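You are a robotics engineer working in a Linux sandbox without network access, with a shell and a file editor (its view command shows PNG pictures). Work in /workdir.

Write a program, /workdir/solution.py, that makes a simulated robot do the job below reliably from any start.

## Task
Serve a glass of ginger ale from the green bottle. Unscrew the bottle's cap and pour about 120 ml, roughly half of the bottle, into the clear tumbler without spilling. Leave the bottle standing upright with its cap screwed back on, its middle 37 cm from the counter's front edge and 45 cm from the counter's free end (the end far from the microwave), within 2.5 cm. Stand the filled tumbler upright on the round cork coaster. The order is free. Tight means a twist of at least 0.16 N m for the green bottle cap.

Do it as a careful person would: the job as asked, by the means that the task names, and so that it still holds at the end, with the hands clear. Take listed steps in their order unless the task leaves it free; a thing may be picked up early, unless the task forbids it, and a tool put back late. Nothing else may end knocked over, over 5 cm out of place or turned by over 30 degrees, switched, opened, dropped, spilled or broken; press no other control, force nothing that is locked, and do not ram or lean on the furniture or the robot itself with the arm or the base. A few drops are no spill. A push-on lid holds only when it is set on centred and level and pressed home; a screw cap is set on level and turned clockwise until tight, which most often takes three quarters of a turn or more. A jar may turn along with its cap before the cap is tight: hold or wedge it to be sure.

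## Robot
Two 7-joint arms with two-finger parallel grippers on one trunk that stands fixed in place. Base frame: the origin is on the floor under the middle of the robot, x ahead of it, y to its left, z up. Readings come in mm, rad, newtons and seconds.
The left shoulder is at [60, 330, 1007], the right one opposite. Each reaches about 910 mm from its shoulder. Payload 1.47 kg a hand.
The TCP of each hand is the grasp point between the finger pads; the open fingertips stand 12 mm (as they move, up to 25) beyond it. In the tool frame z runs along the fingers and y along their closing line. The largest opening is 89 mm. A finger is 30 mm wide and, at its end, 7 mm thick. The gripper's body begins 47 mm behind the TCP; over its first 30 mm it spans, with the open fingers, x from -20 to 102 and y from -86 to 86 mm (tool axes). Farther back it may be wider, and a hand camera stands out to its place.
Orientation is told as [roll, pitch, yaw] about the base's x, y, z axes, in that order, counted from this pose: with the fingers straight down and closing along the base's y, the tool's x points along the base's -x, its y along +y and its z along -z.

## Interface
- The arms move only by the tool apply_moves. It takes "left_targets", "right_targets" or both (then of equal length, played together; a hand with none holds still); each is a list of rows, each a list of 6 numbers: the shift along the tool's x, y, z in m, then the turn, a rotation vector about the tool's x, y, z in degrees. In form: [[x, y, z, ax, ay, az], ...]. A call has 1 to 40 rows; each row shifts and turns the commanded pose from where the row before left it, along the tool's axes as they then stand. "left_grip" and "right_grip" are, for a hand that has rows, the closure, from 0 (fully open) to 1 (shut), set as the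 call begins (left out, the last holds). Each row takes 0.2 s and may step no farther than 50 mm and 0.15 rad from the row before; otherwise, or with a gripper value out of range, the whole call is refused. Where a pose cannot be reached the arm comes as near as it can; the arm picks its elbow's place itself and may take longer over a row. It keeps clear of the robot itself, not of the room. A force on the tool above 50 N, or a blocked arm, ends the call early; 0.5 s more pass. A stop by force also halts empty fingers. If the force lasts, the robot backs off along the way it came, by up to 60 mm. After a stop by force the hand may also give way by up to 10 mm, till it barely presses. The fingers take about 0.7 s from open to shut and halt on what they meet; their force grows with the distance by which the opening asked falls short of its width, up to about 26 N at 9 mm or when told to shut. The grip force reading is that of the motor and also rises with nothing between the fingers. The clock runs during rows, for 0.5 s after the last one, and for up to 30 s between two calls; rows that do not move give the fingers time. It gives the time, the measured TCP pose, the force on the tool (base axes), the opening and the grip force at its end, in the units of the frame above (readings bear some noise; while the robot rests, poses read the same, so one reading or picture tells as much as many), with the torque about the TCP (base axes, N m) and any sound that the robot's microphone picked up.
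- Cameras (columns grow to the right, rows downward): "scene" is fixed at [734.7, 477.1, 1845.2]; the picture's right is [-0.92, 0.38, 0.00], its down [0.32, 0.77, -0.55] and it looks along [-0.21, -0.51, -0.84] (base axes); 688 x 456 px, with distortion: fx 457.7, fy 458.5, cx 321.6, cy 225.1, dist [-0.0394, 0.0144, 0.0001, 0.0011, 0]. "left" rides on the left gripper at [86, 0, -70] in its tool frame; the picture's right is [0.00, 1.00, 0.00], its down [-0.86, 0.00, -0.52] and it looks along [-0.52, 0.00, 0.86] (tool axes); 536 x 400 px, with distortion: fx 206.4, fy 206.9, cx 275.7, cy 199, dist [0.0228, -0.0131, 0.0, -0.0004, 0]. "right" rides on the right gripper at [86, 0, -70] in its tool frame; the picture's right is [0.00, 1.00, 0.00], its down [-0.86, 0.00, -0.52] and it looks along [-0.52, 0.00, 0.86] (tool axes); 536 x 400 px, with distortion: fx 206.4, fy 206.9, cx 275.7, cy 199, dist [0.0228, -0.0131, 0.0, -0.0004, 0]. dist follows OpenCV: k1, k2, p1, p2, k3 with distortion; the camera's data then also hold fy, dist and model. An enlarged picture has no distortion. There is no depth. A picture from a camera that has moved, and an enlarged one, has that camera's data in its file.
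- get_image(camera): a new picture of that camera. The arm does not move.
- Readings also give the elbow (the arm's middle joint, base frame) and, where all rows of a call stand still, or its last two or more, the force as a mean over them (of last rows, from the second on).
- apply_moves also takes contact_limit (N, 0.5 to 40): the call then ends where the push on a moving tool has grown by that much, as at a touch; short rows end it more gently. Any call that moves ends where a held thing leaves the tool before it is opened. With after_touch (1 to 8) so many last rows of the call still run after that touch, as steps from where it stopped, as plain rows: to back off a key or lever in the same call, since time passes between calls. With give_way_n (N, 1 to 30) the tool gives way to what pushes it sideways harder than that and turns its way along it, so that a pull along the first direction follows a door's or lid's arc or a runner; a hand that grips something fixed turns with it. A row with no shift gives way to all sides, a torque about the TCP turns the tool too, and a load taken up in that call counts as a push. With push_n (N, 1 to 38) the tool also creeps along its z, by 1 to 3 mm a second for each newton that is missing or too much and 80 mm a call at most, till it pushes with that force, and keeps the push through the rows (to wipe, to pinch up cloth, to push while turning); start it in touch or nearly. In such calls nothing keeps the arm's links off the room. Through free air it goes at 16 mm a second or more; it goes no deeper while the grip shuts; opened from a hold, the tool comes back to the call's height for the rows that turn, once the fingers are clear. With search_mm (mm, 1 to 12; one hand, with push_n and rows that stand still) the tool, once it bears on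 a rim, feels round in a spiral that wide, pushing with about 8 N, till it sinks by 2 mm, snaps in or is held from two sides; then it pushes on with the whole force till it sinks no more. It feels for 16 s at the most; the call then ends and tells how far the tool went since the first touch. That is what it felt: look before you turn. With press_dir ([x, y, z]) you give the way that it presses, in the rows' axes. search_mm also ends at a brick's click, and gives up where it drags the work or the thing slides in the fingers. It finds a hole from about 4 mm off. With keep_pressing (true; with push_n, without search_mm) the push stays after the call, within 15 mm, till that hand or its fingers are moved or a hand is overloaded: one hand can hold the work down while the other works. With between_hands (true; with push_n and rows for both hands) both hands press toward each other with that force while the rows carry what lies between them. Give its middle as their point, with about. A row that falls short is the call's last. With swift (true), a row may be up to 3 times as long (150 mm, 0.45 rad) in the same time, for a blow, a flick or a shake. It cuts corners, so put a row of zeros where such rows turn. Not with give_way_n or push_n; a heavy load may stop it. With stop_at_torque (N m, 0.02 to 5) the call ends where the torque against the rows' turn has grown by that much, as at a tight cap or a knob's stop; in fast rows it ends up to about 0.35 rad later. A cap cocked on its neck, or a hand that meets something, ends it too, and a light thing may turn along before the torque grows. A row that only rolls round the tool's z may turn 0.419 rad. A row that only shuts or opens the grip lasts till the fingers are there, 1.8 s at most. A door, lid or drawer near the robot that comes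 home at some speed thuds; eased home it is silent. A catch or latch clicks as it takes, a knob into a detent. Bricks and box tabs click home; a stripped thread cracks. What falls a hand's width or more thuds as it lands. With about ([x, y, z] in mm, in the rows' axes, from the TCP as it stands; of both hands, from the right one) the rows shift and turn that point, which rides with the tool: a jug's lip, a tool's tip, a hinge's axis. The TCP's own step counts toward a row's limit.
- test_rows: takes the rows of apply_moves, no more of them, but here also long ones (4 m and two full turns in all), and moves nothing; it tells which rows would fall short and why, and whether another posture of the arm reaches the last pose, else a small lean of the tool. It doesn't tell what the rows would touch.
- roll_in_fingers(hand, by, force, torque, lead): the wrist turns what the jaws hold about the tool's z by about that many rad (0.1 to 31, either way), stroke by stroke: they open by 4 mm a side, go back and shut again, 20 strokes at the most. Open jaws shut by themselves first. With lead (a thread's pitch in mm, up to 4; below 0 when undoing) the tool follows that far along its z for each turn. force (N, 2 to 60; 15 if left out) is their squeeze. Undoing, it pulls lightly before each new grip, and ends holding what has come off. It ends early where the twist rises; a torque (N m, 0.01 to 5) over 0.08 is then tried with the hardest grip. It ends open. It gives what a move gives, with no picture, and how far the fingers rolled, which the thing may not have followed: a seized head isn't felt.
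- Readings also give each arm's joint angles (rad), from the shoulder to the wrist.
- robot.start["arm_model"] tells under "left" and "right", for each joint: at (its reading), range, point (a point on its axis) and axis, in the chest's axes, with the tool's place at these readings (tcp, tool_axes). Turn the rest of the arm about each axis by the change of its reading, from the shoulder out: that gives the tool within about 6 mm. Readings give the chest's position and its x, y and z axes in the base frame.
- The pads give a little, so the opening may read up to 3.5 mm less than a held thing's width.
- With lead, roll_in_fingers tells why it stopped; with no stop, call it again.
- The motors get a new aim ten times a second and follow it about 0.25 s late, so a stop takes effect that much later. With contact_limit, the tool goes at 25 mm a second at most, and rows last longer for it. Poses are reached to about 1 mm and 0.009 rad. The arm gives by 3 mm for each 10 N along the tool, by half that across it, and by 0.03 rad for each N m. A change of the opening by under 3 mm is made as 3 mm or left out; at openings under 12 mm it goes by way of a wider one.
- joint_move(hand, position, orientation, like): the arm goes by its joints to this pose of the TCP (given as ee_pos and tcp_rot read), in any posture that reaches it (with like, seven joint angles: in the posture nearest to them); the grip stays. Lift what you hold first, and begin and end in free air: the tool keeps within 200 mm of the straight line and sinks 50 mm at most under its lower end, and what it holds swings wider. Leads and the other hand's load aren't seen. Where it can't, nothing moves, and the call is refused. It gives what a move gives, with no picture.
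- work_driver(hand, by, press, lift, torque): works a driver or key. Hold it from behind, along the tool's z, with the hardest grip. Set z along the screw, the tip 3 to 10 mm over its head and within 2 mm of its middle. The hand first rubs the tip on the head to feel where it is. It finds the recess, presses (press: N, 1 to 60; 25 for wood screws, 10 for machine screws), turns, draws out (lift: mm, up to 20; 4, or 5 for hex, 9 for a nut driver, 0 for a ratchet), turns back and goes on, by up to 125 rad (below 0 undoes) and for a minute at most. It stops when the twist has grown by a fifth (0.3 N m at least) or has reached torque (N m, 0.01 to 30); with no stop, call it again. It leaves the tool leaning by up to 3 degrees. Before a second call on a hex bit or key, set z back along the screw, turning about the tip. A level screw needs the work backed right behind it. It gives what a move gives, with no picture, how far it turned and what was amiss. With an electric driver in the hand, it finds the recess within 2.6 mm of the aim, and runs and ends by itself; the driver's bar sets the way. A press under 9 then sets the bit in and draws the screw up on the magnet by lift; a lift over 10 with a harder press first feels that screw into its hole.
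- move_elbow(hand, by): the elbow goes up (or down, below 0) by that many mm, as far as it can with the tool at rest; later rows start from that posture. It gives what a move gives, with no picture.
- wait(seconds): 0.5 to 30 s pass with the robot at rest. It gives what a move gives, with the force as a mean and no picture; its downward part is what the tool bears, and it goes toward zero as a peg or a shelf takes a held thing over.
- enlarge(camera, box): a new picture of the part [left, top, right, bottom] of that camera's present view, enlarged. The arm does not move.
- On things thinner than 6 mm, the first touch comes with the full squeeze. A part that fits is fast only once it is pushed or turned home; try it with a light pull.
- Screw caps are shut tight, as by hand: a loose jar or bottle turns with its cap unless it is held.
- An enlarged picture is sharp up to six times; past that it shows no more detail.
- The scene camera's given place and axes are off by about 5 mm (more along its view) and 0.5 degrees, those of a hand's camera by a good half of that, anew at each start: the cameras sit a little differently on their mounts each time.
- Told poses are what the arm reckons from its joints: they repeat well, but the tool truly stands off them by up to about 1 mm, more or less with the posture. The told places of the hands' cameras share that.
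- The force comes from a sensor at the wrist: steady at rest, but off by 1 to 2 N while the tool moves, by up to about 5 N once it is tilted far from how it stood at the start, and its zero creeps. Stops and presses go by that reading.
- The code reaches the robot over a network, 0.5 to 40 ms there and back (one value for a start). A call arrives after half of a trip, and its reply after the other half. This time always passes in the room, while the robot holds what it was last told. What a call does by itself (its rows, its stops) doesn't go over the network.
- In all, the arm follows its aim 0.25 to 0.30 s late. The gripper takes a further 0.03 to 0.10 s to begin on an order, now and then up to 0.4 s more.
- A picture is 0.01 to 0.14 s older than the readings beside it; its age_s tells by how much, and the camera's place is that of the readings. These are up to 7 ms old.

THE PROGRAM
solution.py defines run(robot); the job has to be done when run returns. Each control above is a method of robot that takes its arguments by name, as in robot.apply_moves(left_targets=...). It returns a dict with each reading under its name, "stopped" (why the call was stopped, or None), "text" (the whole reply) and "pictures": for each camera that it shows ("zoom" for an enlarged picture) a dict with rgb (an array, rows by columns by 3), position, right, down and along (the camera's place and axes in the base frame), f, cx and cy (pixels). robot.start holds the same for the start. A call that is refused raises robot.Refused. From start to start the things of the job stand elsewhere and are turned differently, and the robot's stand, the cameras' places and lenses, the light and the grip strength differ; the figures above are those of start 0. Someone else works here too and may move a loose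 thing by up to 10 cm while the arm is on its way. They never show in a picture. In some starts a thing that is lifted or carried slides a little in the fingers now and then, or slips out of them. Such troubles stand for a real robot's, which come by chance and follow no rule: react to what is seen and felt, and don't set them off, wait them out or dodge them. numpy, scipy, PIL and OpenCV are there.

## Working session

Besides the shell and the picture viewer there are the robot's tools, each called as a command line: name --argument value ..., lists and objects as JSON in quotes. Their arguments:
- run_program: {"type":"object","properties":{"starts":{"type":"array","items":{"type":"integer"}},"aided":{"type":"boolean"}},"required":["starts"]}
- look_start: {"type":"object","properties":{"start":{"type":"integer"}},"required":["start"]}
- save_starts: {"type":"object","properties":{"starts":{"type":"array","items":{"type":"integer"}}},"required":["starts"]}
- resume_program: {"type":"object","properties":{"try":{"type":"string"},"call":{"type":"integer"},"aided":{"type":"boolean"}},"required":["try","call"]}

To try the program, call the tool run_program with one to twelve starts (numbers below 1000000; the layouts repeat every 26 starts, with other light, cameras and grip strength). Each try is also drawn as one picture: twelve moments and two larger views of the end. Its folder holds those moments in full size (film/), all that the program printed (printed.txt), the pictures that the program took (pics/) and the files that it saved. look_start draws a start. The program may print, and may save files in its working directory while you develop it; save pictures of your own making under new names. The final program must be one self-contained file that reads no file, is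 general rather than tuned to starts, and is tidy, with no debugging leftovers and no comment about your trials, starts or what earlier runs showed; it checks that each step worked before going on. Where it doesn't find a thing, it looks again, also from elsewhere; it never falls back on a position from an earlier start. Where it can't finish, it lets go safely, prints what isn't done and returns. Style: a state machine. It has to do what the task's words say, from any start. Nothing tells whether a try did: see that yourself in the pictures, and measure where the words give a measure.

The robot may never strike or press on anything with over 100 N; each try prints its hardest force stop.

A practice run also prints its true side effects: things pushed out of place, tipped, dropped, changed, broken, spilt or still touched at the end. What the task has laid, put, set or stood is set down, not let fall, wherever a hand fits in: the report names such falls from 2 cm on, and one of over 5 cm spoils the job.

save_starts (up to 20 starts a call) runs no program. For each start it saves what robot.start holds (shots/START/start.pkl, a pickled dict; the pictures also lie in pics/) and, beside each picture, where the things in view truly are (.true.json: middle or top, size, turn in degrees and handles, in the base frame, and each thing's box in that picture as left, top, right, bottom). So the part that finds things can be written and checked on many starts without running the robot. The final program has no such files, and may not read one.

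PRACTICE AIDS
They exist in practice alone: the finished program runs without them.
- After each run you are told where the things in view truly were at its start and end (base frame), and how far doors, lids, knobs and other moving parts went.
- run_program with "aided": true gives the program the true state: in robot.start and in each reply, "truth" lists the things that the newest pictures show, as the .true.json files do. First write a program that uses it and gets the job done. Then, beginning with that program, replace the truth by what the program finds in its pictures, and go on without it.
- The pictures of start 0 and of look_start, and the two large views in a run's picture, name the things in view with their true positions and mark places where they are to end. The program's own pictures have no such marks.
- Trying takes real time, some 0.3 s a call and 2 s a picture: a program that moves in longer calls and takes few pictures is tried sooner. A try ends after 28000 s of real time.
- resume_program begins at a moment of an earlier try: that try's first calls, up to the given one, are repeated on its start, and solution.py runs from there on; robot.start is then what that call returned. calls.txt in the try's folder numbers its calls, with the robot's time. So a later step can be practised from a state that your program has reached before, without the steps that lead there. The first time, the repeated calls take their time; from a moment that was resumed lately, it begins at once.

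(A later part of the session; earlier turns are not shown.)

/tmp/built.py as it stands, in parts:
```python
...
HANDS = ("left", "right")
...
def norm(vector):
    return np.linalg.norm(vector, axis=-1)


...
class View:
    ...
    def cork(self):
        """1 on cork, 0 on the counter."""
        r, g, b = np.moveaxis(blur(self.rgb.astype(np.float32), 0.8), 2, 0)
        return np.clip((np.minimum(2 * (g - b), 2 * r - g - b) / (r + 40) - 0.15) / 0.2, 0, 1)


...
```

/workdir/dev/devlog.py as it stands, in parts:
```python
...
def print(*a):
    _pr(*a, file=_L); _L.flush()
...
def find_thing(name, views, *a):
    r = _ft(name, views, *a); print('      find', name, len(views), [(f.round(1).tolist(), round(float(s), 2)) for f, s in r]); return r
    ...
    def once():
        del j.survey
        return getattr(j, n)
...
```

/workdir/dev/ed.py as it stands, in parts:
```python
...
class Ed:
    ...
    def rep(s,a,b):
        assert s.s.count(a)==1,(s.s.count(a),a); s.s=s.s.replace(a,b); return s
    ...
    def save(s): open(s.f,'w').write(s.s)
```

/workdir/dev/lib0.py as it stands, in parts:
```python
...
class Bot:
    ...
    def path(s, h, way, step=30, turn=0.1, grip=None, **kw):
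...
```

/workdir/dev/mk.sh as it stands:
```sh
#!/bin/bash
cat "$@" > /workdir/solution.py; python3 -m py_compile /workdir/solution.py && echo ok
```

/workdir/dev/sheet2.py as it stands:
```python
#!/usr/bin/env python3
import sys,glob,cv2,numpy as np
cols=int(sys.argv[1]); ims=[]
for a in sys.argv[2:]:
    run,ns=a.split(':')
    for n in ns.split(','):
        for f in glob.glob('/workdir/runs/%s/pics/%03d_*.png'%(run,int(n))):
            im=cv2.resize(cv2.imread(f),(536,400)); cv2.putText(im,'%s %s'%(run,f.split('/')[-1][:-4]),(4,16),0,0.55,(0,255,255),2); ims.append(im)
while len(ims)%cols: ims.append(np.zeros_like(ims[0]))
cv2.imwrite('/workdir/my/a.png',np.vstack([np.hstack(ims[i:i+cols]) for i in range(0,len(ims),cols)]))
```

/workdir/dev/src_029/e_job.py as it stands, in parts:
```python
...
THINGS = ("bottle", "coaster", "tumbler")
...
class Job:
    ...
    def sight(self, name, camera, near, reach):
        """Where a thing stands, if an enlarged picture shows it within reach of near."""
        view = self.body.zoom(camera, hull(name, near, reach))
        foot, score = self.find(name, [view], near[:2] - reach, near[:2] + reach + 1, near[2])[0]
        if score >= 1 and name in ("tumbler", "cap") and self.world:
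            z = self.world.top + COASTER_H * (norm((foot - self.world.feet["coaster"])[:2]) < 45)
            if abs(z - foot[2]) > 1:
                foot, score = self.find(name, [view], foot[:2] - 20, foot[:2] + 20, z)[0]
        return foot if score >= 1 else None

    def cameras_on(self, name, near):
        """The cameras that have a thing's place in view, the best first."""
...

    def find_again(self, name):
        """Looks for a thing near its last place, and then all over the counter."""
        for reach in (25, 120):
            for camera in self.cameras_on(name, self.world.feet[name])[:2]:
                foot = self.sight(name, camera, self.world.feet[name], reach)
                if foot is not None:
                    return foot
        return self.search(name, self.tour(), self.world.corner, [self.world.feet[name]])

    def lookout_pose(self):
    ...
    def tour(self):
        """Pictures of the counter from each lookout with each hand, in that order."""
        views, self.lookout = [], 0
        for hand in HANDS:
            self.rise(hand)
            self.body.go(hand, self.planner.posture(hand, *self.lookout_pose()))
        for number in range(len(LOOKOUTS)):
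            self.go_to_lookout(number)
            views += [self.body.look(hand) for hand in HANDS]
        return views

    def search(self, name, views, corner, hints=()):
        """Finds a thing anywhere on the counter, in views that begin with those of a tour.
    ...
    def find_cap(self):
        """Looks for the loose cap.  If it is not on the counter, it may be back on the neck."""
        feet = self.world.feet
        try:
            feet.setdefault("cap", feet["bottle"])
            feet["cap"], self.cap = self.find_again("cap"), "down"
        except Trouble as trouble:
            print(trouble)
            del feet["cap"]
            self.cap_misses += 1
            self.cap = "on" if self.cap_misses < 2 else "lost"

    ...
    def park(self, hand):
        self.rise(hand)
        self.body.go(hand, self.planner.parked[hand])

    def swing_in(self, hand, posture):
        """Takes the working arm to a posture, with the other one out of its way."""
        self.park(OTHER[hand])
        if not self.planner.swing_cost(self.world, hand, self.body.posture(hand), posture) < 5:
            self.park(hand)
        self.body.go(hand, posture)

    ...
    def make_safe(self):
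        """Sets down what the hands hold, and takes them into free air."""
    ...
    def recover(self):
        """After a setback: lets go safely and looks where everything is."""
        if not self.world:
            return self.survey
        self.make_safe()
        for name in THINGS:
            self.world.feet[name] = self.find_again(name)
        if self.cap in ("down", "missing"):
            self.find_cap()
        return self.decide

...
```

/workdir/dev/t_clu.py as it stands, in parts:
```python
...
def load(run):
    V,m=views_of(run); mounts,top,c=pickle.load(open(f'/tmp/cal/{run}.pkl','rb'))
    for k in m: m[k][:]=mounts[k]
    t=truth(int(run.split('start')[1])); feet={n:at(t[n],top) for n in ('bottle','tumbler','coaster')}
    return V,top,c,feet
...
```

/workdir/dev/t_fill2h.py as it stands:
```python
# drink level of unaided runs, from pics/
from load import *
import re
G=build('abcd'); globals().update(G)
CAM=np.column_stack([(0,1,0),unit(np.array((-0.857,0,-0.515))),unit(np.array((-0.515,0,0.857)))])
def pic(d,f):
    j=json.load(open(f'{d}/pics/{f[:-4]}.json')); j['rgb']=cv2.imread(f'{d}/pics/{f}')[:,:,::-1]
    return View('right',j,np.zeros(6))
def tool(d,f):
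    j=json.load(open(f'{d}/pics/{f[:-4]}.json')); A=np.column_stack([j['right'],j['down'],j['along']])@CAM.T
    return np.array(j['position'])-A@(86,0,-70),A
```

View /workdir/my/a.png

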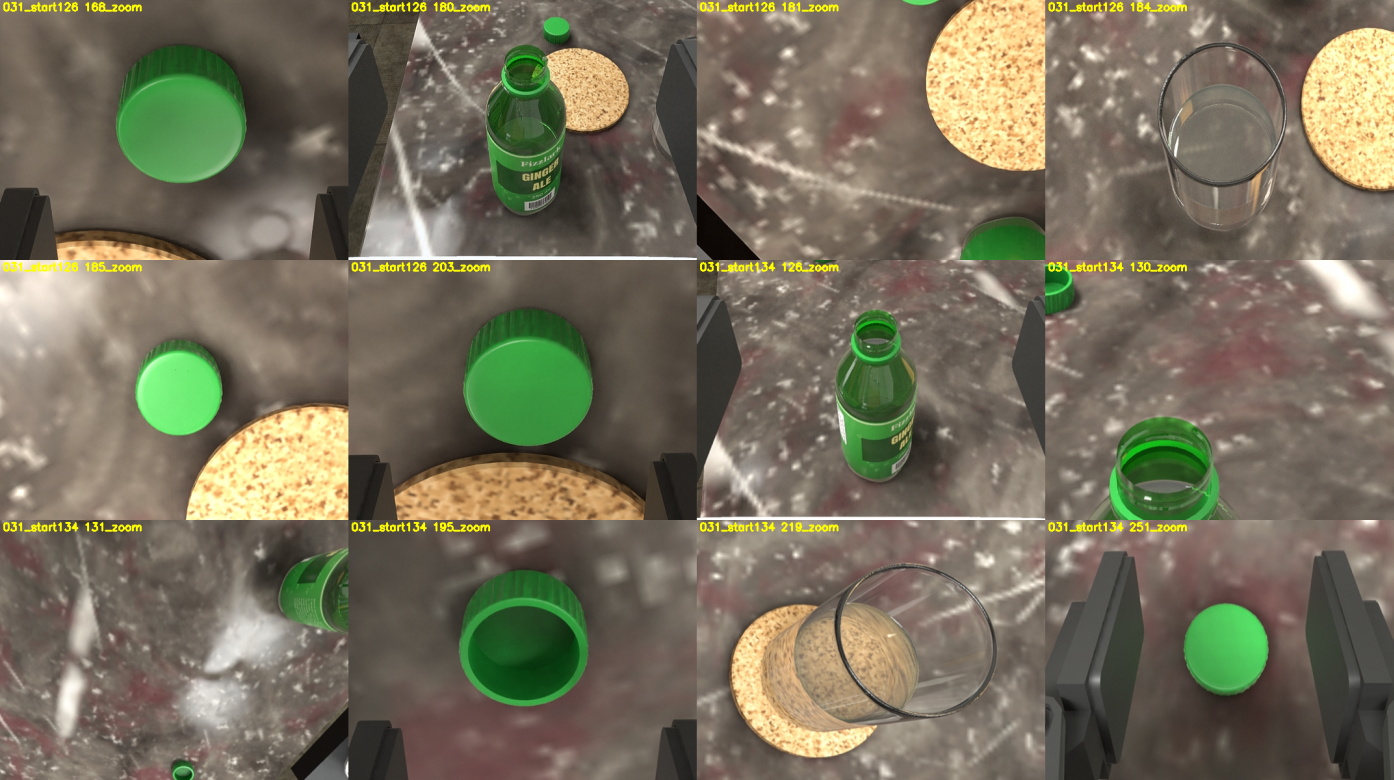

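```bash
cd /workdir/dev; ./sheet2.py 4 031_start126:30,31,48,63,64,80,90,96,110,115,116,156; python3 -c "
import cv2; i=cv2.imread('/workdir/my/a.png'); cv2.imwrite('/workdir/my/a.png',cv2.resize(i,None,fx=0.65,fy=0.65,interpolation=cv2.INTER_AREA))"
```

```text
(no output)
```

View /workdir/my/a.png

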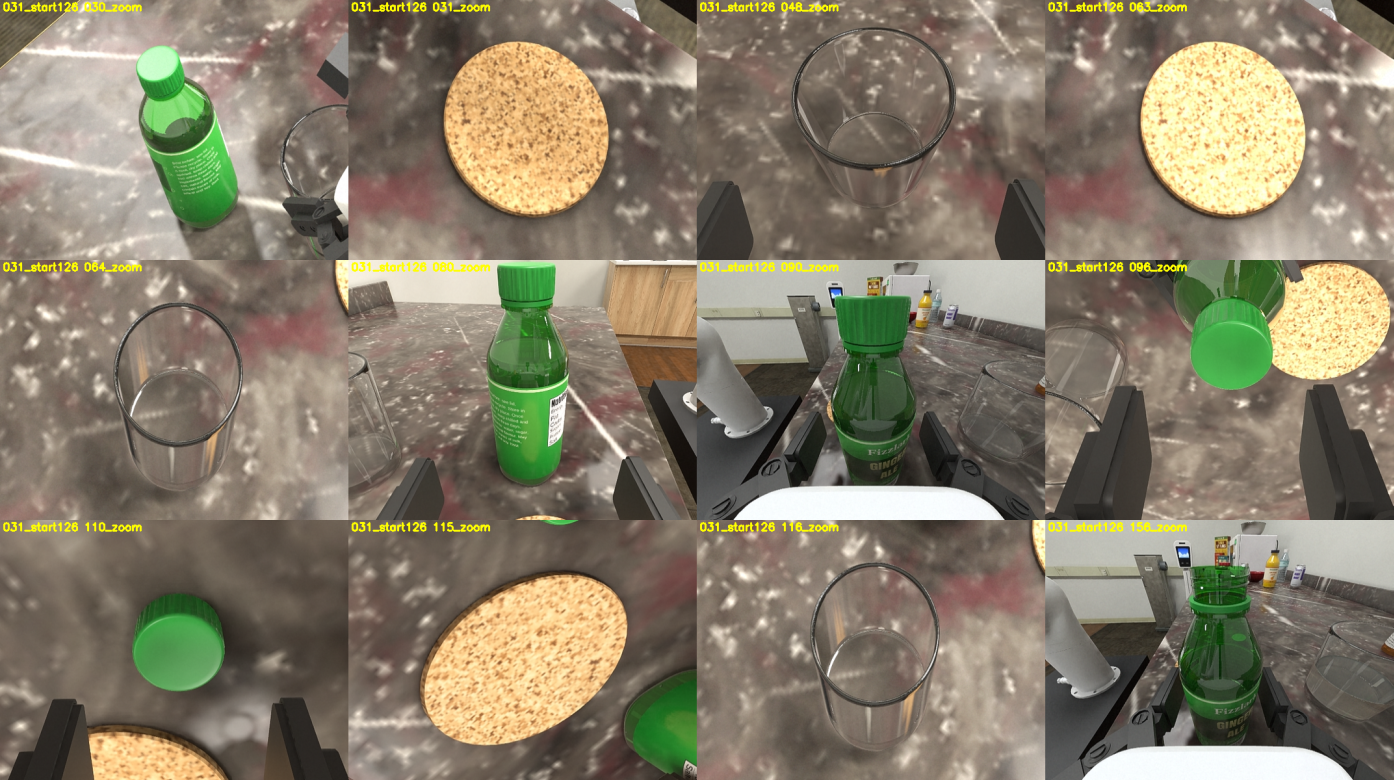

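View /workdir/runs/031_start126/film.png

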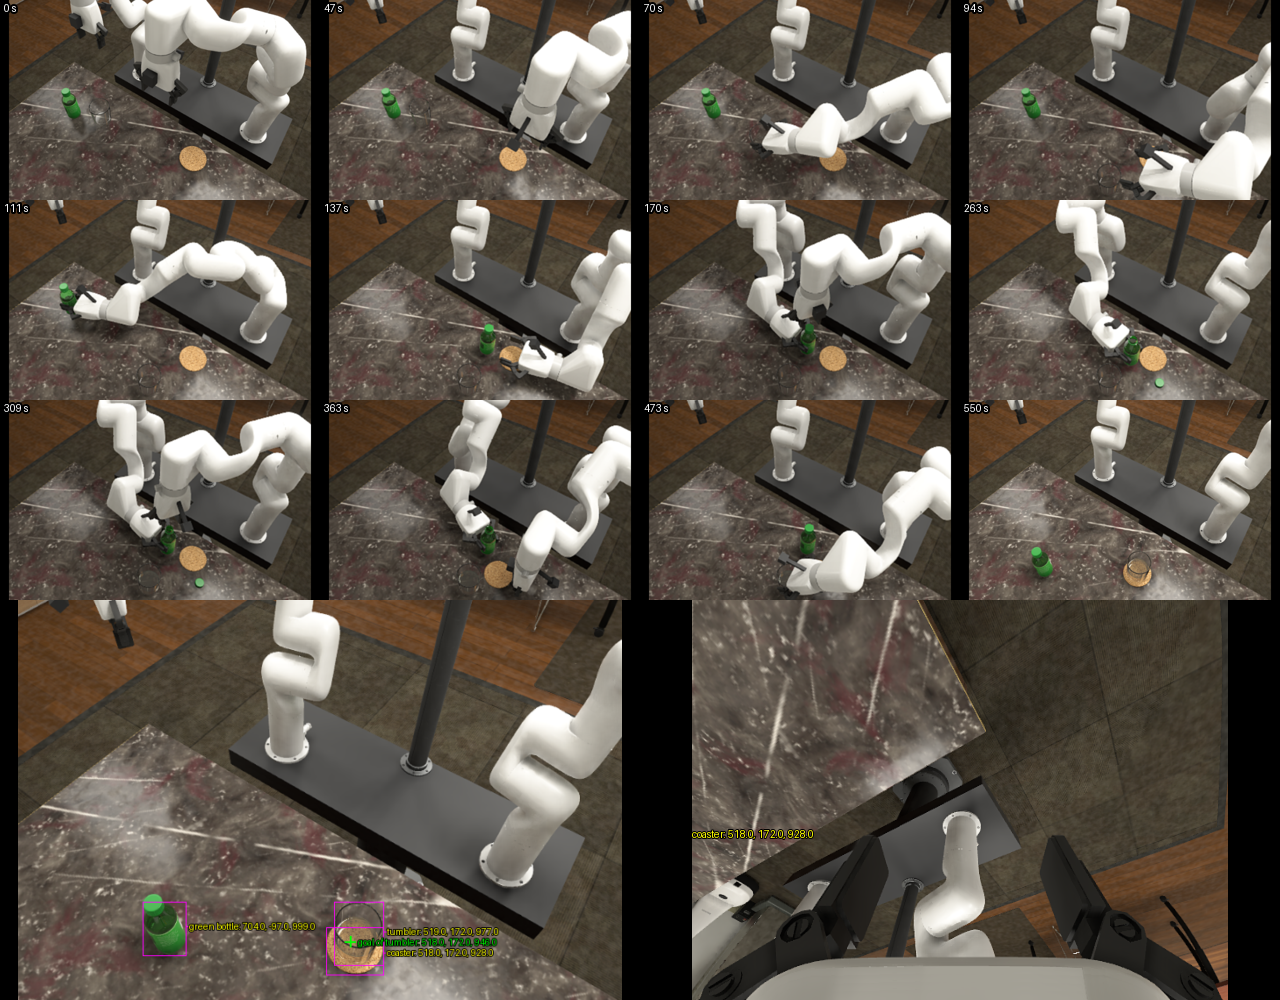

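```bash
cd /workdir; cat > solution.py <<'EOF'
def run(robot):
    print(robot.start["stopped"], robot.start["left_ee_pos"], robot.start["left_ft_force"])
    robot.get_image(camera="scene")
EOF
```

```text
(no output)
```

resume_program --try "031_start126" --call 145

```text
start 126: the program ran to its end; ended at 318 s after 1 calls; force stops 0; side effects: green bottle is still touched; picture: runs/032_start126/film.png
truly, at the start (base frame, mm): green bottle middle [555.0, -312.0, 999.0], turned 29.0 degrees; tumbler middle [505.0, -199.0, 971.0], turned -82.0 degrees; counter top top [685.0, 120.0, 925.0], turned 0.0 degrees; coaster middle [436.0, 189.0, 928.0], turned -1.0 degrees; green bottle cap middle [555.0, -312.0, 1070.0], turned 29.0 degrees; pill bottle cap middle [810.0, 200.0, 1044.0], turned 0.0 degrees
truly, at the end (base frame, mm): green bottle middle [459.0, 90.0, 1000.0], turned 21.0 degrees; tumbler middle [611.0, 117.0, 971.0], turned -83.0 degrees; counter top top [685.0, 120.0, 925.0], turned 0.0 degrees; coaster middle [464.0, 186.0, 928.0], turned 0.0 degrees; green bottle cap middle [505.0, 255.0, 932.0], turned 23.0 degrees; second counter drawer middle [553.0, 380.0, 773.0], slid to 0.0 (shut 0.0, open 400.0); pill bottle middle [810.0, 200.0, 986.0], turned 0.0 degrees; pill bottle cap middle [810.0, 200.0, 1044.0], turned 0.0 degrees
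truly, parts that move: top counter drawer slides from 0 (shut) to 400 (open) mm: 0 at the start, 0 to 0 on the way, 0 at the end; second counter drawer slides from 0 (shut) to 400 (open) mm: 0 at the start, 0 to 0 on the way, 0 at the end
None [505.4, 254.0, 981.7] [0.0, 0.1, 0.5]
```

```bash
cd /workdir; cp dev/final_029.py solution.py
```

```text
(no output)
```

```bash
cd /workdir/dev; cat > /tmp/e3.py <<'EOF'
import sys; sys.path.insert(0,'/workdir/dev')
from ed import Ed
Ed('src/e_job.py').rep('''        """Where a thing stands, if an enlarged picture shows it within reach of near."""
''','''        """Where a thing stands, if an enlarged picture shows it within reach of near.

        Through a tumbler in the hand it has to show more plainly, as the drink is tinted like cork.
        """
''').rep('''        return foot if score >= 1 else None

    def cameras_on''','''        through_glass = camera in self.held and self.held[camera].name == "tumbler" != name
        return foot if score >= (1.3 if through_glass else 1) else None

    def cameras_on''').save()
EOF
python3 /tmp/e3.py; grep -n -A16 "def sight" src/e_job.py; ./mk.sh src/*.py; python3 lint.py
```

```text
124:    def sight(self, name, camera, near, reach):
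125-        """Where a thing stands, if an enlarged picture shows it within reach of near.
126-
127-        Through a tumbler in the hand it has to show more plainly, as the drink is tinted like cork.
128-        """
129-        view = self.body.zoom(camera, hull(name, near, reach))
130-        foot, score = self.find(name, [view], near[:2] - reach, near[:2] + reach + 1, near[2])[0]
131-        if score >= 1 and name in ("tumbler", "cap") and self.world:
132-            z = self.world.top + COASTER_H * (norm((foot - self.world.feet["coaster"])[:2]) < 45)
133-            if abs(z - foot[2]) > 1:
134-                foot, score = self.find(name, [view], foot[:2] - 20, foot[:2] + 20, z)[0]
135-        through_glass = camera in self.held and self.held[camera].name == "tumbler" != name
136-        return foot if score >= (1.3 if through_glass else 1) else None
137-
138-    def cameras_on(self, name, near):
139-        """The cameras that have a thing's place in view, the best first."""
140-        rated = [(worth(self.past_bottle(self.body.outlook(camera), name), name, near), camera)
ok
2187 lines; longest 100 []
unused method glow
undefined set()
[]
```

```bash
cd /workdir/runs; grep -l "coaster has moved" */printed.txt */log.txt 2>/dev/null | xargs grep -H "has moved" | sort -u | head -20; echo; cat 02[2-9]*/printed.txt 03*/printed.txt | grep -E "has moved|does not show" | sed 's/by [0-9]* mm//' | sort | uniq -c | sort -rn
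```

```text
      2 transfer: the tumbler has moved 
      2 transfer: the tumbler does not show where it stood
      2 pour: the tumbler does not show where it stood
```

```bash
cd /workdir/runs; ls -d 0*_start* | wc -l; cat 0*/log.txt | grep -E "moved by|does not show where" | sed 's/by [0-9]* mm//' | cut -c1-90 | sort | uniq -c | sort -rn | head; cd ../dev; cat > /tmp/t6.py <<'EOF'
import sys; sys.path.insert(0,'/workdir/dev')
from load import *
for d in sorted(glob.glob('/workdir/runs/0*_start*')):
    fs=sorted(glob.glob(d+'/v*.pkl'))
    if len(fs)<10: continue
    P=[]
    for f in fs[::3]+fs[-2:]:
        try: t=pickle.load(open(f,'rb'))['truth']
        except Exception: continue
        if 'coaster' in t: P.append((os.path.basename(f),t['coaster']))
    for (a,p),(b,q) in zip(P,P[1:]):
        if np.linalg.norm(p-q)>8: print(d.split('/')[-1],a,b,p,q)
EOF
time python3 /tmp/t6.py
```

```text
181
     18 transfer: the bottle does not show where it stood
     17 transfer: the tumbler has moved 
     10 transfer: the tumbler does not show where it stood
      2 transfer: the coaster does not show where it stood
      2   !! #22 transfer TROUBLE the tumbler has moved 
      2   !! #18 transfer TROUBLE the tumbler has moved 
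      2   !! #17 transfer TROUBLE the tumbler has moved 
      1 recap: the bottle does not show where it stood
      1 put_back: the bottle does not show where it stood
      1 T the cap does not show where it stood
real	0m5.313s
user	0m1.690s
sys	0m0.901s
```

```bash
cd /workdir/dev; ./mk.sh src/*.py; cp ../solution.py final_033.py; rm -rf src_033; cp -r src src_033; diff final_029.py final_033.py
```

```text
ok
1523c1523,1526
<         """Where a thing stands, if an enlarged picture shows it within reach of near."""
---
>         """Where a thing stands, if an enlarged picture shows it within reach of near.
> 
>         Through a tumbler in the hand it has to show more plainly, as the drink is tinted like cork.
>         """
1530c1533,1534
<         return foot if score >= 1 else None
---
>         through_glass = camera in self.held and self.held[camera].name == "tumbler" != name
>         return foot if score >= (1.3 if through_glass else 1) else None
```

run_program --starts '[136,137,138,139,140,141,142,143,144,145,146,147]'

```text
start 136: the program ran to its end; ended at 533 s after 228 calls; force stops 0; side effects: none; picture: runs/033_start136/film.png
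truly, at the start (base frame, mm): green bottle middle [684.0, -417.0, 999.0], turned -129.0 degrees; tumbler middle [538.0, -206.0, 971.0], turned 46.0 degrees; counter top top [735.0, 120.0, 925.0], turned 0.0 degrees; coaster middle [440.0, -31.0, 928.0], turned -160.0 degrees
truly, at the end (base frame, mm): green bottle middle [754.0, -101.0, 999.0], turned -38.0 degrees; tumbler middle [441.0, -32.0, 977.0], turned 141.0 degrees; counter top top [735.0, 120.0, 925.0], turned 0.0 degrees; coaster middle [440.0, -31.0, 928.0], turned -160.0 degrees
truly, parts that move: top counter drawer slides from 0 (shut) to 400 (open) mm: 0 at the start, 0 to 0 on the way, 0 at the end

start 137: the program ran to its end; ended at 464 s after 204 calls; force stops 0; side effects: none; picture: runs/033_start137/film.png
truly, at the start (base frame, mm): green bottle middle [671.0, -59.0, 999.0], turned 52.0 degrees; tumbler middle [441.0, -198.0, 971.0], turned -77.0 degrees; counter top top [685.0, 70.0, 925.0], turned 0.0 degrees; coaster middle [453.0, 173.0, 928.0], turned 143.0 degrees; green bottle cap middle [671.0, -59.0, 1070.0], turned 52.0 degrees
truly, at the end (base frame, mm): green bottle middle [703.0, -147.0, 999.0], turned 57.0 degrees; tumbler middle [453.0, 171.0, 977.0], turned -75.0 degrees; counter top top [685.0, 70.0, 925.0], turned 0.0 degrees; coaster middle [453.0, 173.0, 928.0], turned 143.0 degrees; soup can lid middle [500.0, 804.0, 1027.0], turned -10.0 degrees; soup can middle [500.0, 804.0, 976.0], turned -10.0 degrees
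truly, parts that move: soup can ring pull turns from 0 (shut) to 90 (open) degrees: -0 at the start, -0 to -0 on the way, -0 at the end

start 138: the program ran to its end; ended at 516 s after 232 calls; force stops 0; side effects: none; picture: runs/033_start138/film.png
truly, at the start (base frame, mm): green bottle middle [697.0, -233.0, 999.0], turned 129.0 degrees; tumbler middle [659.0, -7.0, 971.0], turned -21.0 degrees; counter top top [735.0, 70.0, 925.0], turned 0.0 degrees; coaster middle [504.0, -36.0, 928.0], turned 78.0 degrees; green bottle cap middle [697.0, -233.0, 1070.0], turned 129.0 degrees
truly, at the end (base frame, mm): green bottle middle [754.0, -150.0, 999.0], turned 133.0 degrees; tumbler middle [505.0, -34.0, 977.0], turned -14.0 degrees; counter top top [735.0, 70.0, 925.0], turned 0.0 degrees; coaster middle [504.0, -36.0, 928.0], turned 78.0 degrees; soup can ring pull middle [549.0, 796.0, 1029.0], turned to -0.0 degrees (shut 0.0, open 90.0); soup can lid middle [550.0, 804.0, 1027.0], turned -10.0 degrees; soup can middle [550.0, 804.0, 976.0], turned -10.0 degrees
truly, parts that move: top counter drawer slides from 0 (shut) to 400 (open) mm: 0 at the start, 0 to 0 on the way, 0 at the end; second counter drawer slides from 0 (shut) to 400 (open) mm: 0 at the start, 0 to 0 on the way, 0 at the end; soup can ring pull turns from 0 (shut) to 90 (open) degrees: -0 at the start, -0 to -0 on the way, -0 at the end

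start 139: the program ran to its end; ended at 489 s after 225 calls; force stops 0; side effects: none; picture: runs/033_start139/film.png
truly, at the start (base frame, mm): green bottle middle [780.0, -115.0, 999.0], turned 47.0 degrees; tumbler middle [468.0, -92.0, 971.0], turned 154.0 degrees; counter top top [735.0, 120.0, 925.0], turned 0.0 degrees; coaster middle [552.0, 142.0, 928.0], turned -106.0 degrees
truly, at the end (base frame, mm): green bottle middle [754.0, -98.0, 999.0], turned 53.0 degrees; tumbler middle [553.0, 135.0, 977.0], turned 150.0 degrees; counter top top [735.0, 120.0, 925.0], turned 0.0 degrees; coaster middle [552.0, 142.0, 928.0], turned -106.0 degrees
truly, parts that move: top counter drawer slides from 0 (shut) to 400 (open) mm: 0 at the start, 0 to 0 on the way, 0 at the end

start 140: the program ran to its end; ended at 470 s after 203 calls; force stops 0; side effects: none; picture: runs/033_start140/film.png
truly, at the start (base frame, mm): green bottle middle [629.0, -288.0, 999.0], turned 142.0 degrees; tumbler middle [373.0, -148.0, 971.0], turned 62.0 degrees; counter top top [685.0, 120.0, 925.0], turned 0.0 degrees; coaster middle [559.0, 141.0, 928.0], turned 60.0 degrees; green bottle cap middle [629.0, -288.0, 1070.0], turned 142.0 degrees
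truly, at the end (base frame, mm): green bottle middle [705.0, -96.0, 999.0], turned 159.0 degrees; tumbler middle [558.0, 140.0, 977.0], turned 67.0 degrees; counter top top [685.0, 120.0, 925.0], turned 0.0 degrees; coaster middle [559.0, 141.0, 928.0], turned 60.0 degrees; soup can lid middle [500.0, 854.0, 1027.0], turned -10.0 degrees; soup can middle [500.0, 854.0, 976.0], turned -10.0 degrees

start 141: the program ran to its end; ended at 461 s after 199 calls; force stops 0; side effects: none; picture: runs/033_start141/film.png
truly, at the start (base frame, mm): green bottle middle [845.0, -167.0, 999.0], turned -23.0 degrees; tumbler middle [604.0, 12.0, 971.0], turned -10.0 degrees; counter top top [735.0, 320.0, 925.0], turned 0.0 degrees; coaster middle [648.0, 219.0, 928.0], turned -2.0 degrees
truly, at the end (base frame, mm): green bottle middle [756.0, 102.0, 999.0], turned -19.0 degrees; tumbler middle [648.0, 219.0, 977.0], turned -20.0 degrees; counter top top [735.0, 320.0, 925.0], turned 0.0 degrees; coaster middle [648.0, 219.0, 928.0], turned -2.0 degrees
truly, parts that move: top counter drawer slides from 0 (shut) to 400 (open) mm: 0 at the start, 0 to 0 on the way, 0 at the end

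start 142: the program ran to its end; ended at 472 s after 209 calls; force stops 0; side effects: none; picture: runs/033_start142/film.png
truly, at the start (base frame, mm): green bottle middle [816.0, -112.0, 999.0], turned -55.0 degrees; tumbler middle [570.0, 135.0, 971.0], turned -92.0 degrees; counter top top [685.0, 70.0, 925.0], turned 0.0 degrees; coaster middle [386.0, 220.0, 928.0], turned 173.0 degrees
truly, at the end (base frame, mm): green bottle middle [704.0, -152.0, 999.0], turned -21.0 degrees; tumbler middle [385.0, 221.0, 977.0], turned -83.0 degrees; counter top top [685.0, 70.0, 925.0], turned 0.0 degrees; coaster middle [386.0, 220.0, 928.0], turned 173.0 degrees; soup can middle [500.0, 804.0, 976.0], turned -10.0 degrees

start 143: the program ran to its end; ended at 471 s after 202 calls; force stops 0; side effects: none; picture: runs/033_start143/film.png
truly, at the start (base frame, mm): green bottle middle [736.0, -147.0, 999.0], turned 74.0 degrees; tumbler middle [579.0, 65.0, 971.0], turned 42.0 degrees; counter top top [735.0, 120.0, 925.0], turned 0.0 degrees; coaster middle [723.0, 191.0, 928.0], turned -92.0 degrees
truly, at the end (base frame, mm): green bottle middle [753.0, -98.0, 999.0], turned 57.0 degrees; tumbler middle [722.0, 188.0, 977.0], turned 27.0 degrees; counter top top [735.0, 120.0, 925.0], turned 0.0 degrees; coaster middle [723.0, 191.0, 928.0], turned -92.0 degrees; soup can lid middle [550.0, 854.0, 1027.0], turned -10.0 degrees
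truly, parts that move: top counter drawer slides from 0 (shut) to 400 (open) mm: 0 at the start, 0 to 0 on the way, 0 at the end

start 144: the program ran to its end; ended at 466 s after 202 calls; force stops 0; side effects: none; picture: runs/033_start144/film.png
truly, at the start (base frame, mm): green bottle middle [729.0, -221.0, 999.0], turned -73.0 degrees; tumbler middle [597.0, -29.0, 971.0], turned -50.0 degrees; counter top top [735.0, 120.0, 925.0], turned 0.0 degrees; coaster middle [524.0, 162.0, 928.0], turned 24.0 degrees
truly, at the end (base frame, mm): green bottle middle [753.0, -105.0, 999.0], turned -78.0 degrees; tumbler middle [523.0, 162.0, 977.0], turned -35.0 degrees; counter top top [735.0, 120.0, 925.0], turned 0.0 degrees; coaster middle [524.0, 162.0, 928.0], turned 24.0 degrees; soup can lid middle [550.0, 854.0, 1027.0], turned -10.0 degrees
truly, parts that move: top counter drawer slides from 0 (shut) to 400 (open) mm: 0 at the start, 0 to 0 on the way, 0 at the end

start 145: the program ran to its end; ended at 517 s after 244 calls; force stops 0; side effects: none; picture: runs/033_start145/film.png
truly, at the start (base frame, mm): green bottle middle [756.0, -174.0, 999.0], turned -104.0 degrees; tumbler middle [624.0, -145.0, 971.0], turned -14.0 degrees; counter top top [685.0, -30.0, 925.0], turned 0.0 degrees; coaster middle [476.0, 158.0, 928.0], turned 0.0 degrees
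truly, at the end (base frame, mm): tumbler middle [476.0, 155.0, 977.0], turned -27.0 degrees; counter top top [685.0, -30.0, 925.0], turned 0.0 degrees; coaster middle [476.0, 158.0, 928.0], turned 0.0 degrees; top counter drawer middle [553.0, -370.0, 773.0], slid to 0.0 (shut 0.0, open 400.0)
truly, parts that move: top counter drawer slides from 0 (shut) to 400 (open) mm: 0 at the start, 0 to 0 on the way, 0 at the end; soup can ring pull turns from 0 (shut) to 90 (open) degrees: -0 at the start, -0 to -0 on the way, -0 at the end

start 146: the program ran to its end; ended at 495 s after 211 calls; force stops 0; side effects: none; picture: runs/033_start146/film.png
truly, at the start (base frame, mm): green bottle middle [897.0, -240.0, 999.0], turned -35.0 degrees; tumbler middle [559.0, -178.0, 971.0], turned -104.0 degrees; counter top top [735.0, 120.0, 925.0], turned 0.0 degrees; coaster middle [801.0, 101.0, 928.0], turned 24.0 degrees
truly, at the end (base frame, mm): green bottle middle [754.0, -100.0, 999.0], turned 7.0 degrees; tumbler middle [802.0, 99.0, 977.0], turned -106.0 degrees; counter top top [735.0, 120.0, 925.0], turned 0.0 degrees; coaster middle [801.0, 101.0, 928.0], turned 24.0 degrees; green bottle cap middle [754.0, -100.0, 1070.0], turned -82.0 degrees
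truly, parts that move: top counter drawer slides from 0 (shut) to 400 (open) mm: 0 at the start, 0 to 0 on the way, 0 at the end

start 147: the program ran to its end; ended at 475 s after 203 calls; force stops 0; side effects: none; picture: runs/033_start147/film.png
truly, at the start (base frame, mm): green bottle middle [690.0, -135.0, 999.0], turned -156.0 degrees; tumbler middle [604.0, -241.0, 971.0], turned -5.0 degrees; counter top top [735.0, 120.0, 925.0], turned 0.0 degrees; coaster middle [621.0, 38.0, 928.0], turned -36.0 degrees; green bottle cap middle [690.0, -135.0, 1070.0], turned -156.0 degrees; pill bottle cap middle [840.0, 200.0, 1044.0], turned 0.0 degrees
truly, at the end (base frame, mm): green bottle middle [754.0, -98.0, 999.0], turned 175.0 degrees; tumbler middle [621.0, 38.0, 977.0], turned 19.0 degrees; counter top top [735.0, 120.0, 925.0], turned 0.0 degrees; coaster middle [621.0, 38.0, 928.0], turned -36.0 degrees
truly, parts that move: top counter drawer slides from 0 (shut) to 400 (open) mm: 0 at the start, 0 to 0 on the way, 0 at the end
```

```bash
cd /workdir/dev; cat ../runs/033_start1*/printed.txt; python3 t_fill2.py 033; cp /workdir/my/a.png /workdir/my/b.png; tail -40 ../runs/033_start145/calls.txt | awk '{printf "%s:%s:%s ",$1,$2,substr($4,1,3)}'; ls ../runs/033_start145/pics/*.png | xargs -n1 basename | sort -n | tail -22 | tr '\n' ' '
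```

```text
205:473.7:get 206:473.7:get 207:476.6:app 208:476.6:get 209:476.7:get 210:478.6:app 211:478.6:get 212:478.6:get 213:480.0:app 214:480.0:get 215:480.1:get 216:486.4:joi 217:488.8:joi 218:488.8:get 219:488.8:get 220:491.6:app 221:491.6:get 222:491.7:get 223:493.4:app 224:493.5:get 225:493.5:get 226:495.1:app 227:495.1:get 228:495.2:get 229:498.1:joi 230:500.5:joi 231:500.5:get 232:500.5:get 233:503.3:app 234:503.3:get 235:503.4:get 236:505.3:app 237:505.3:get 238:505.3:get 239:507.5:app 240:507.5:get 241:507.5:get 242:514.2:app 243:516.7:app 244:516.7:enl 238_right.png 240_left.png 241_right.png 243_left.png 244_right.png 248_left.png 249_right.png 251_left.png 252_right.png 254_left.png 255_right.png 257_left.png 258_right.png 261_left.png 262_right.png 264_left.png 265_right.png 267_left.png 268_right.png 270_left.png 271_right.png 275_zoom.png 
```

View /workdir/runs/033_start145/film.png

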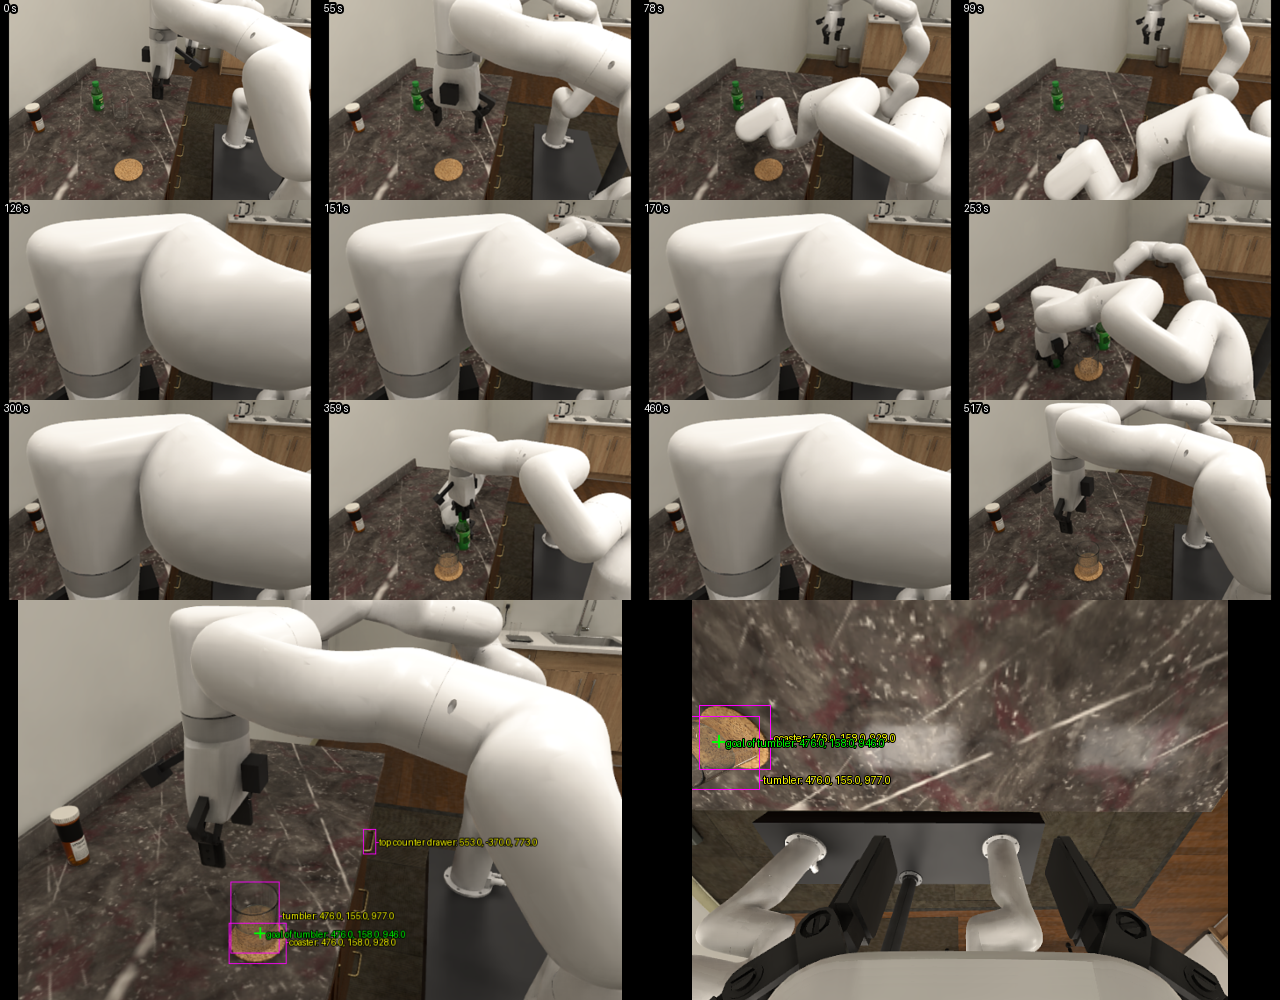

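View /workdir/my/b.png

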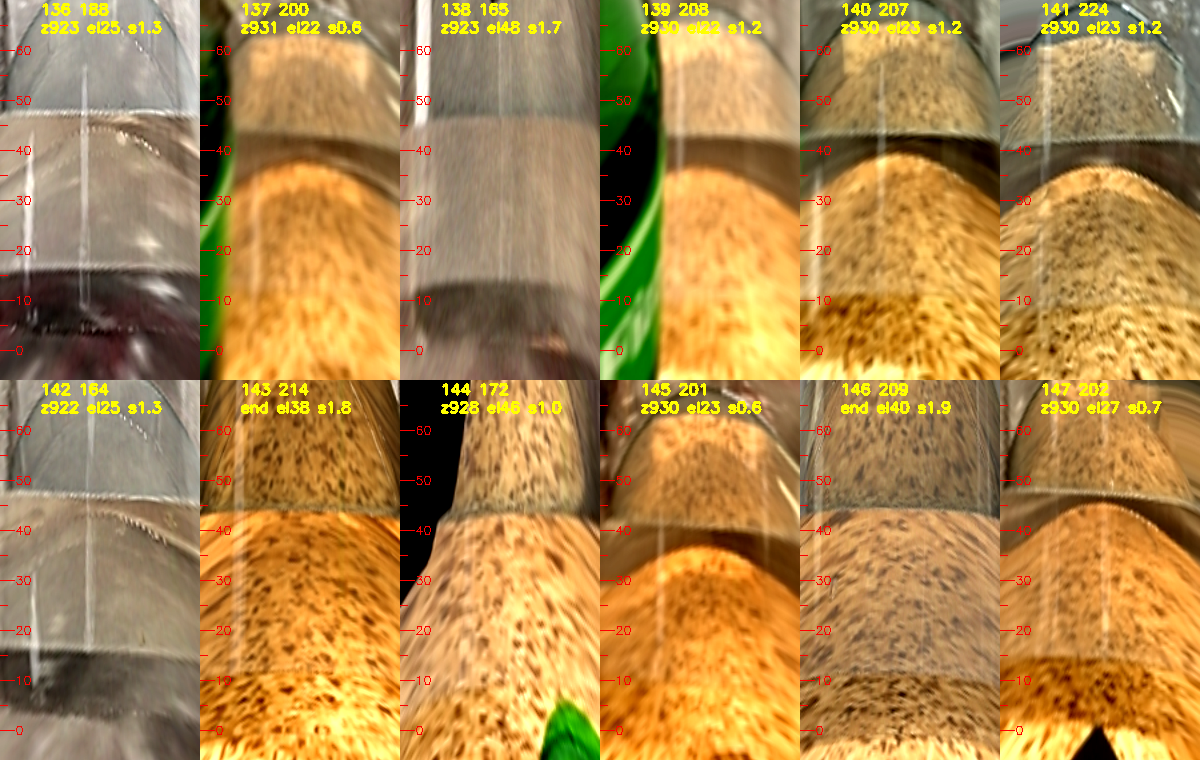

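```bash
cd /workdir/dev; cat > /tmp/t7.py <<'EOF'
import sys; sys.path.insert(0,'/workdir/dev')
from t_fill2h import *
d='/workdir/runs/033_start145'
vs=[pic(d,f) for f in ('267_left.png','268_right.png','270_left.png','271_right.png')]
print(find_thing('bottle',vs,np.array([600.,-350]),np.array([800.,-150]),925.)[0])
EOF
python3 /tmp/t7.py
cat > /tmp/e4.py <<'EOF'
import sys; sys.path.insert(0,'/workdir/dev')
from ed import Ed
Ed('src/e_job.py').rep('''    def find_again(self, name):
        """Looks for a thing near its last place, and then all over the counter."""
''','''    def find_again(self, name, tour):
        """Looks for a thing near its last place, and then all over the counter."""
''').rep('''        return self.search(name, self.tour(), self.world.corner, [self.world.feet[name]])
''','''        return self.search(name, tour(), self.world.corner, [self.world.feet[name]])

    def find_things(self):
        """Notes where the things stand now.  One tour serves for all that don't show at once."""
        tour = functools.lru_cache(maxsize=None)(self.tour)
        for name in THINGS:
            self.world.feet[name] = self.find_again(name, tour)
''').rep('''self.find_again("cap"), "down"''','''self.find_again("cap", self.tour), "down"''').rep('''        for hand in HANDS:
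            self.park(hand)
        for name in THINGS:
            self.world.feet[name] = self.find_again(name)
        return None''','''        self.park_both()
        self.find_things()
        self.park_both()
        return None''').rep('''        self.make_safe()
        for name in THINGS:
            self.world.feet[name] = self.find_again(name)
''','''        self.make_safe()
        self.find_things()
''').rep('''    def swing_in(self''','''    def park_both(self):
        for hand in HANDS:
            self.park(hand)

    def swing_in(self''').save()
EOF
python3 /tmp/e4.py; grep -n "find_again" src/*.py devlog.py; ./mk.sh src/*.py; python3 lint.py; ./sheet2.py 2 033_start145:268,271
```

```text
(array([ 703.85, -254.21,  925.  ]), np.float64(2.384260960958635))
src/e_job.py:178:    def find_again(self, name, tour):
src/e_job.py:191:            self.world.feet[name] = self.find_again(name, tour)
src/e_job.py:243:            feet["cap"], self.cap = self.find_again("cap", self.tour), "down"
ok
2195 lines; longest 100 []
unused method glow
undefined set()
[]
```

View /workdir/my/a.png

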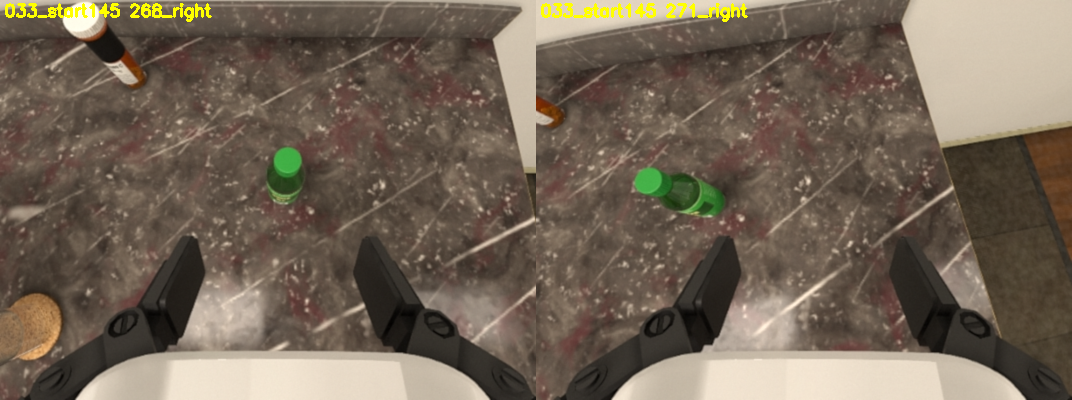

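```bash
cd /workdir/dev; ./mk.sh src/*.py; cp ../solution.py final_034.py; rm -rf src_034; cp -r src src_034; diff final_033.py final_034.py
```

```text
ok
1576c1576
<     def find_again(self, name):
---
>     def find_again(self, name, tour):
1583c1583,1589
<         return self.search(name, self.tour(), self.world.corner, [self.world.feet[name]])
---
>         return self.search(name, tour(), self.world.corner, [self.world.feet[name]])
> 
>     def find_things(self):
>         """Notes where the things stand now.  One tour serves for all that don't show at once."""
>         tour = functools.lru_cache(maxsize=None)(self.tour)
>         for name in THINGS:
>             self.world.feet[name] = self.find_again(name, tour)
1635c1641
<             feet["cap"], self.cap = self.find_again("cap"), "down"
---
>             feet["cap"], self.cap = self.find_again("cap", self.tour), "down"
1672a1679,1682
>     def park_both(self):
>         for hand in HANDS:
>             self.park(hand)
> 
2162,2165c2172,2174
<         for hand in HANDS:
<             self.park(hand)
<         for name in THINGS:
<             self.world.feet[name] = self.find_again(name)
---
>         self.park_both()
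>         self.find_things()
>         self.park_both()
2173,2174c2182
<         for name in THINGS:
<             self.world.feet[name] = self.find_again(name)
---
>         self.find_things()
```

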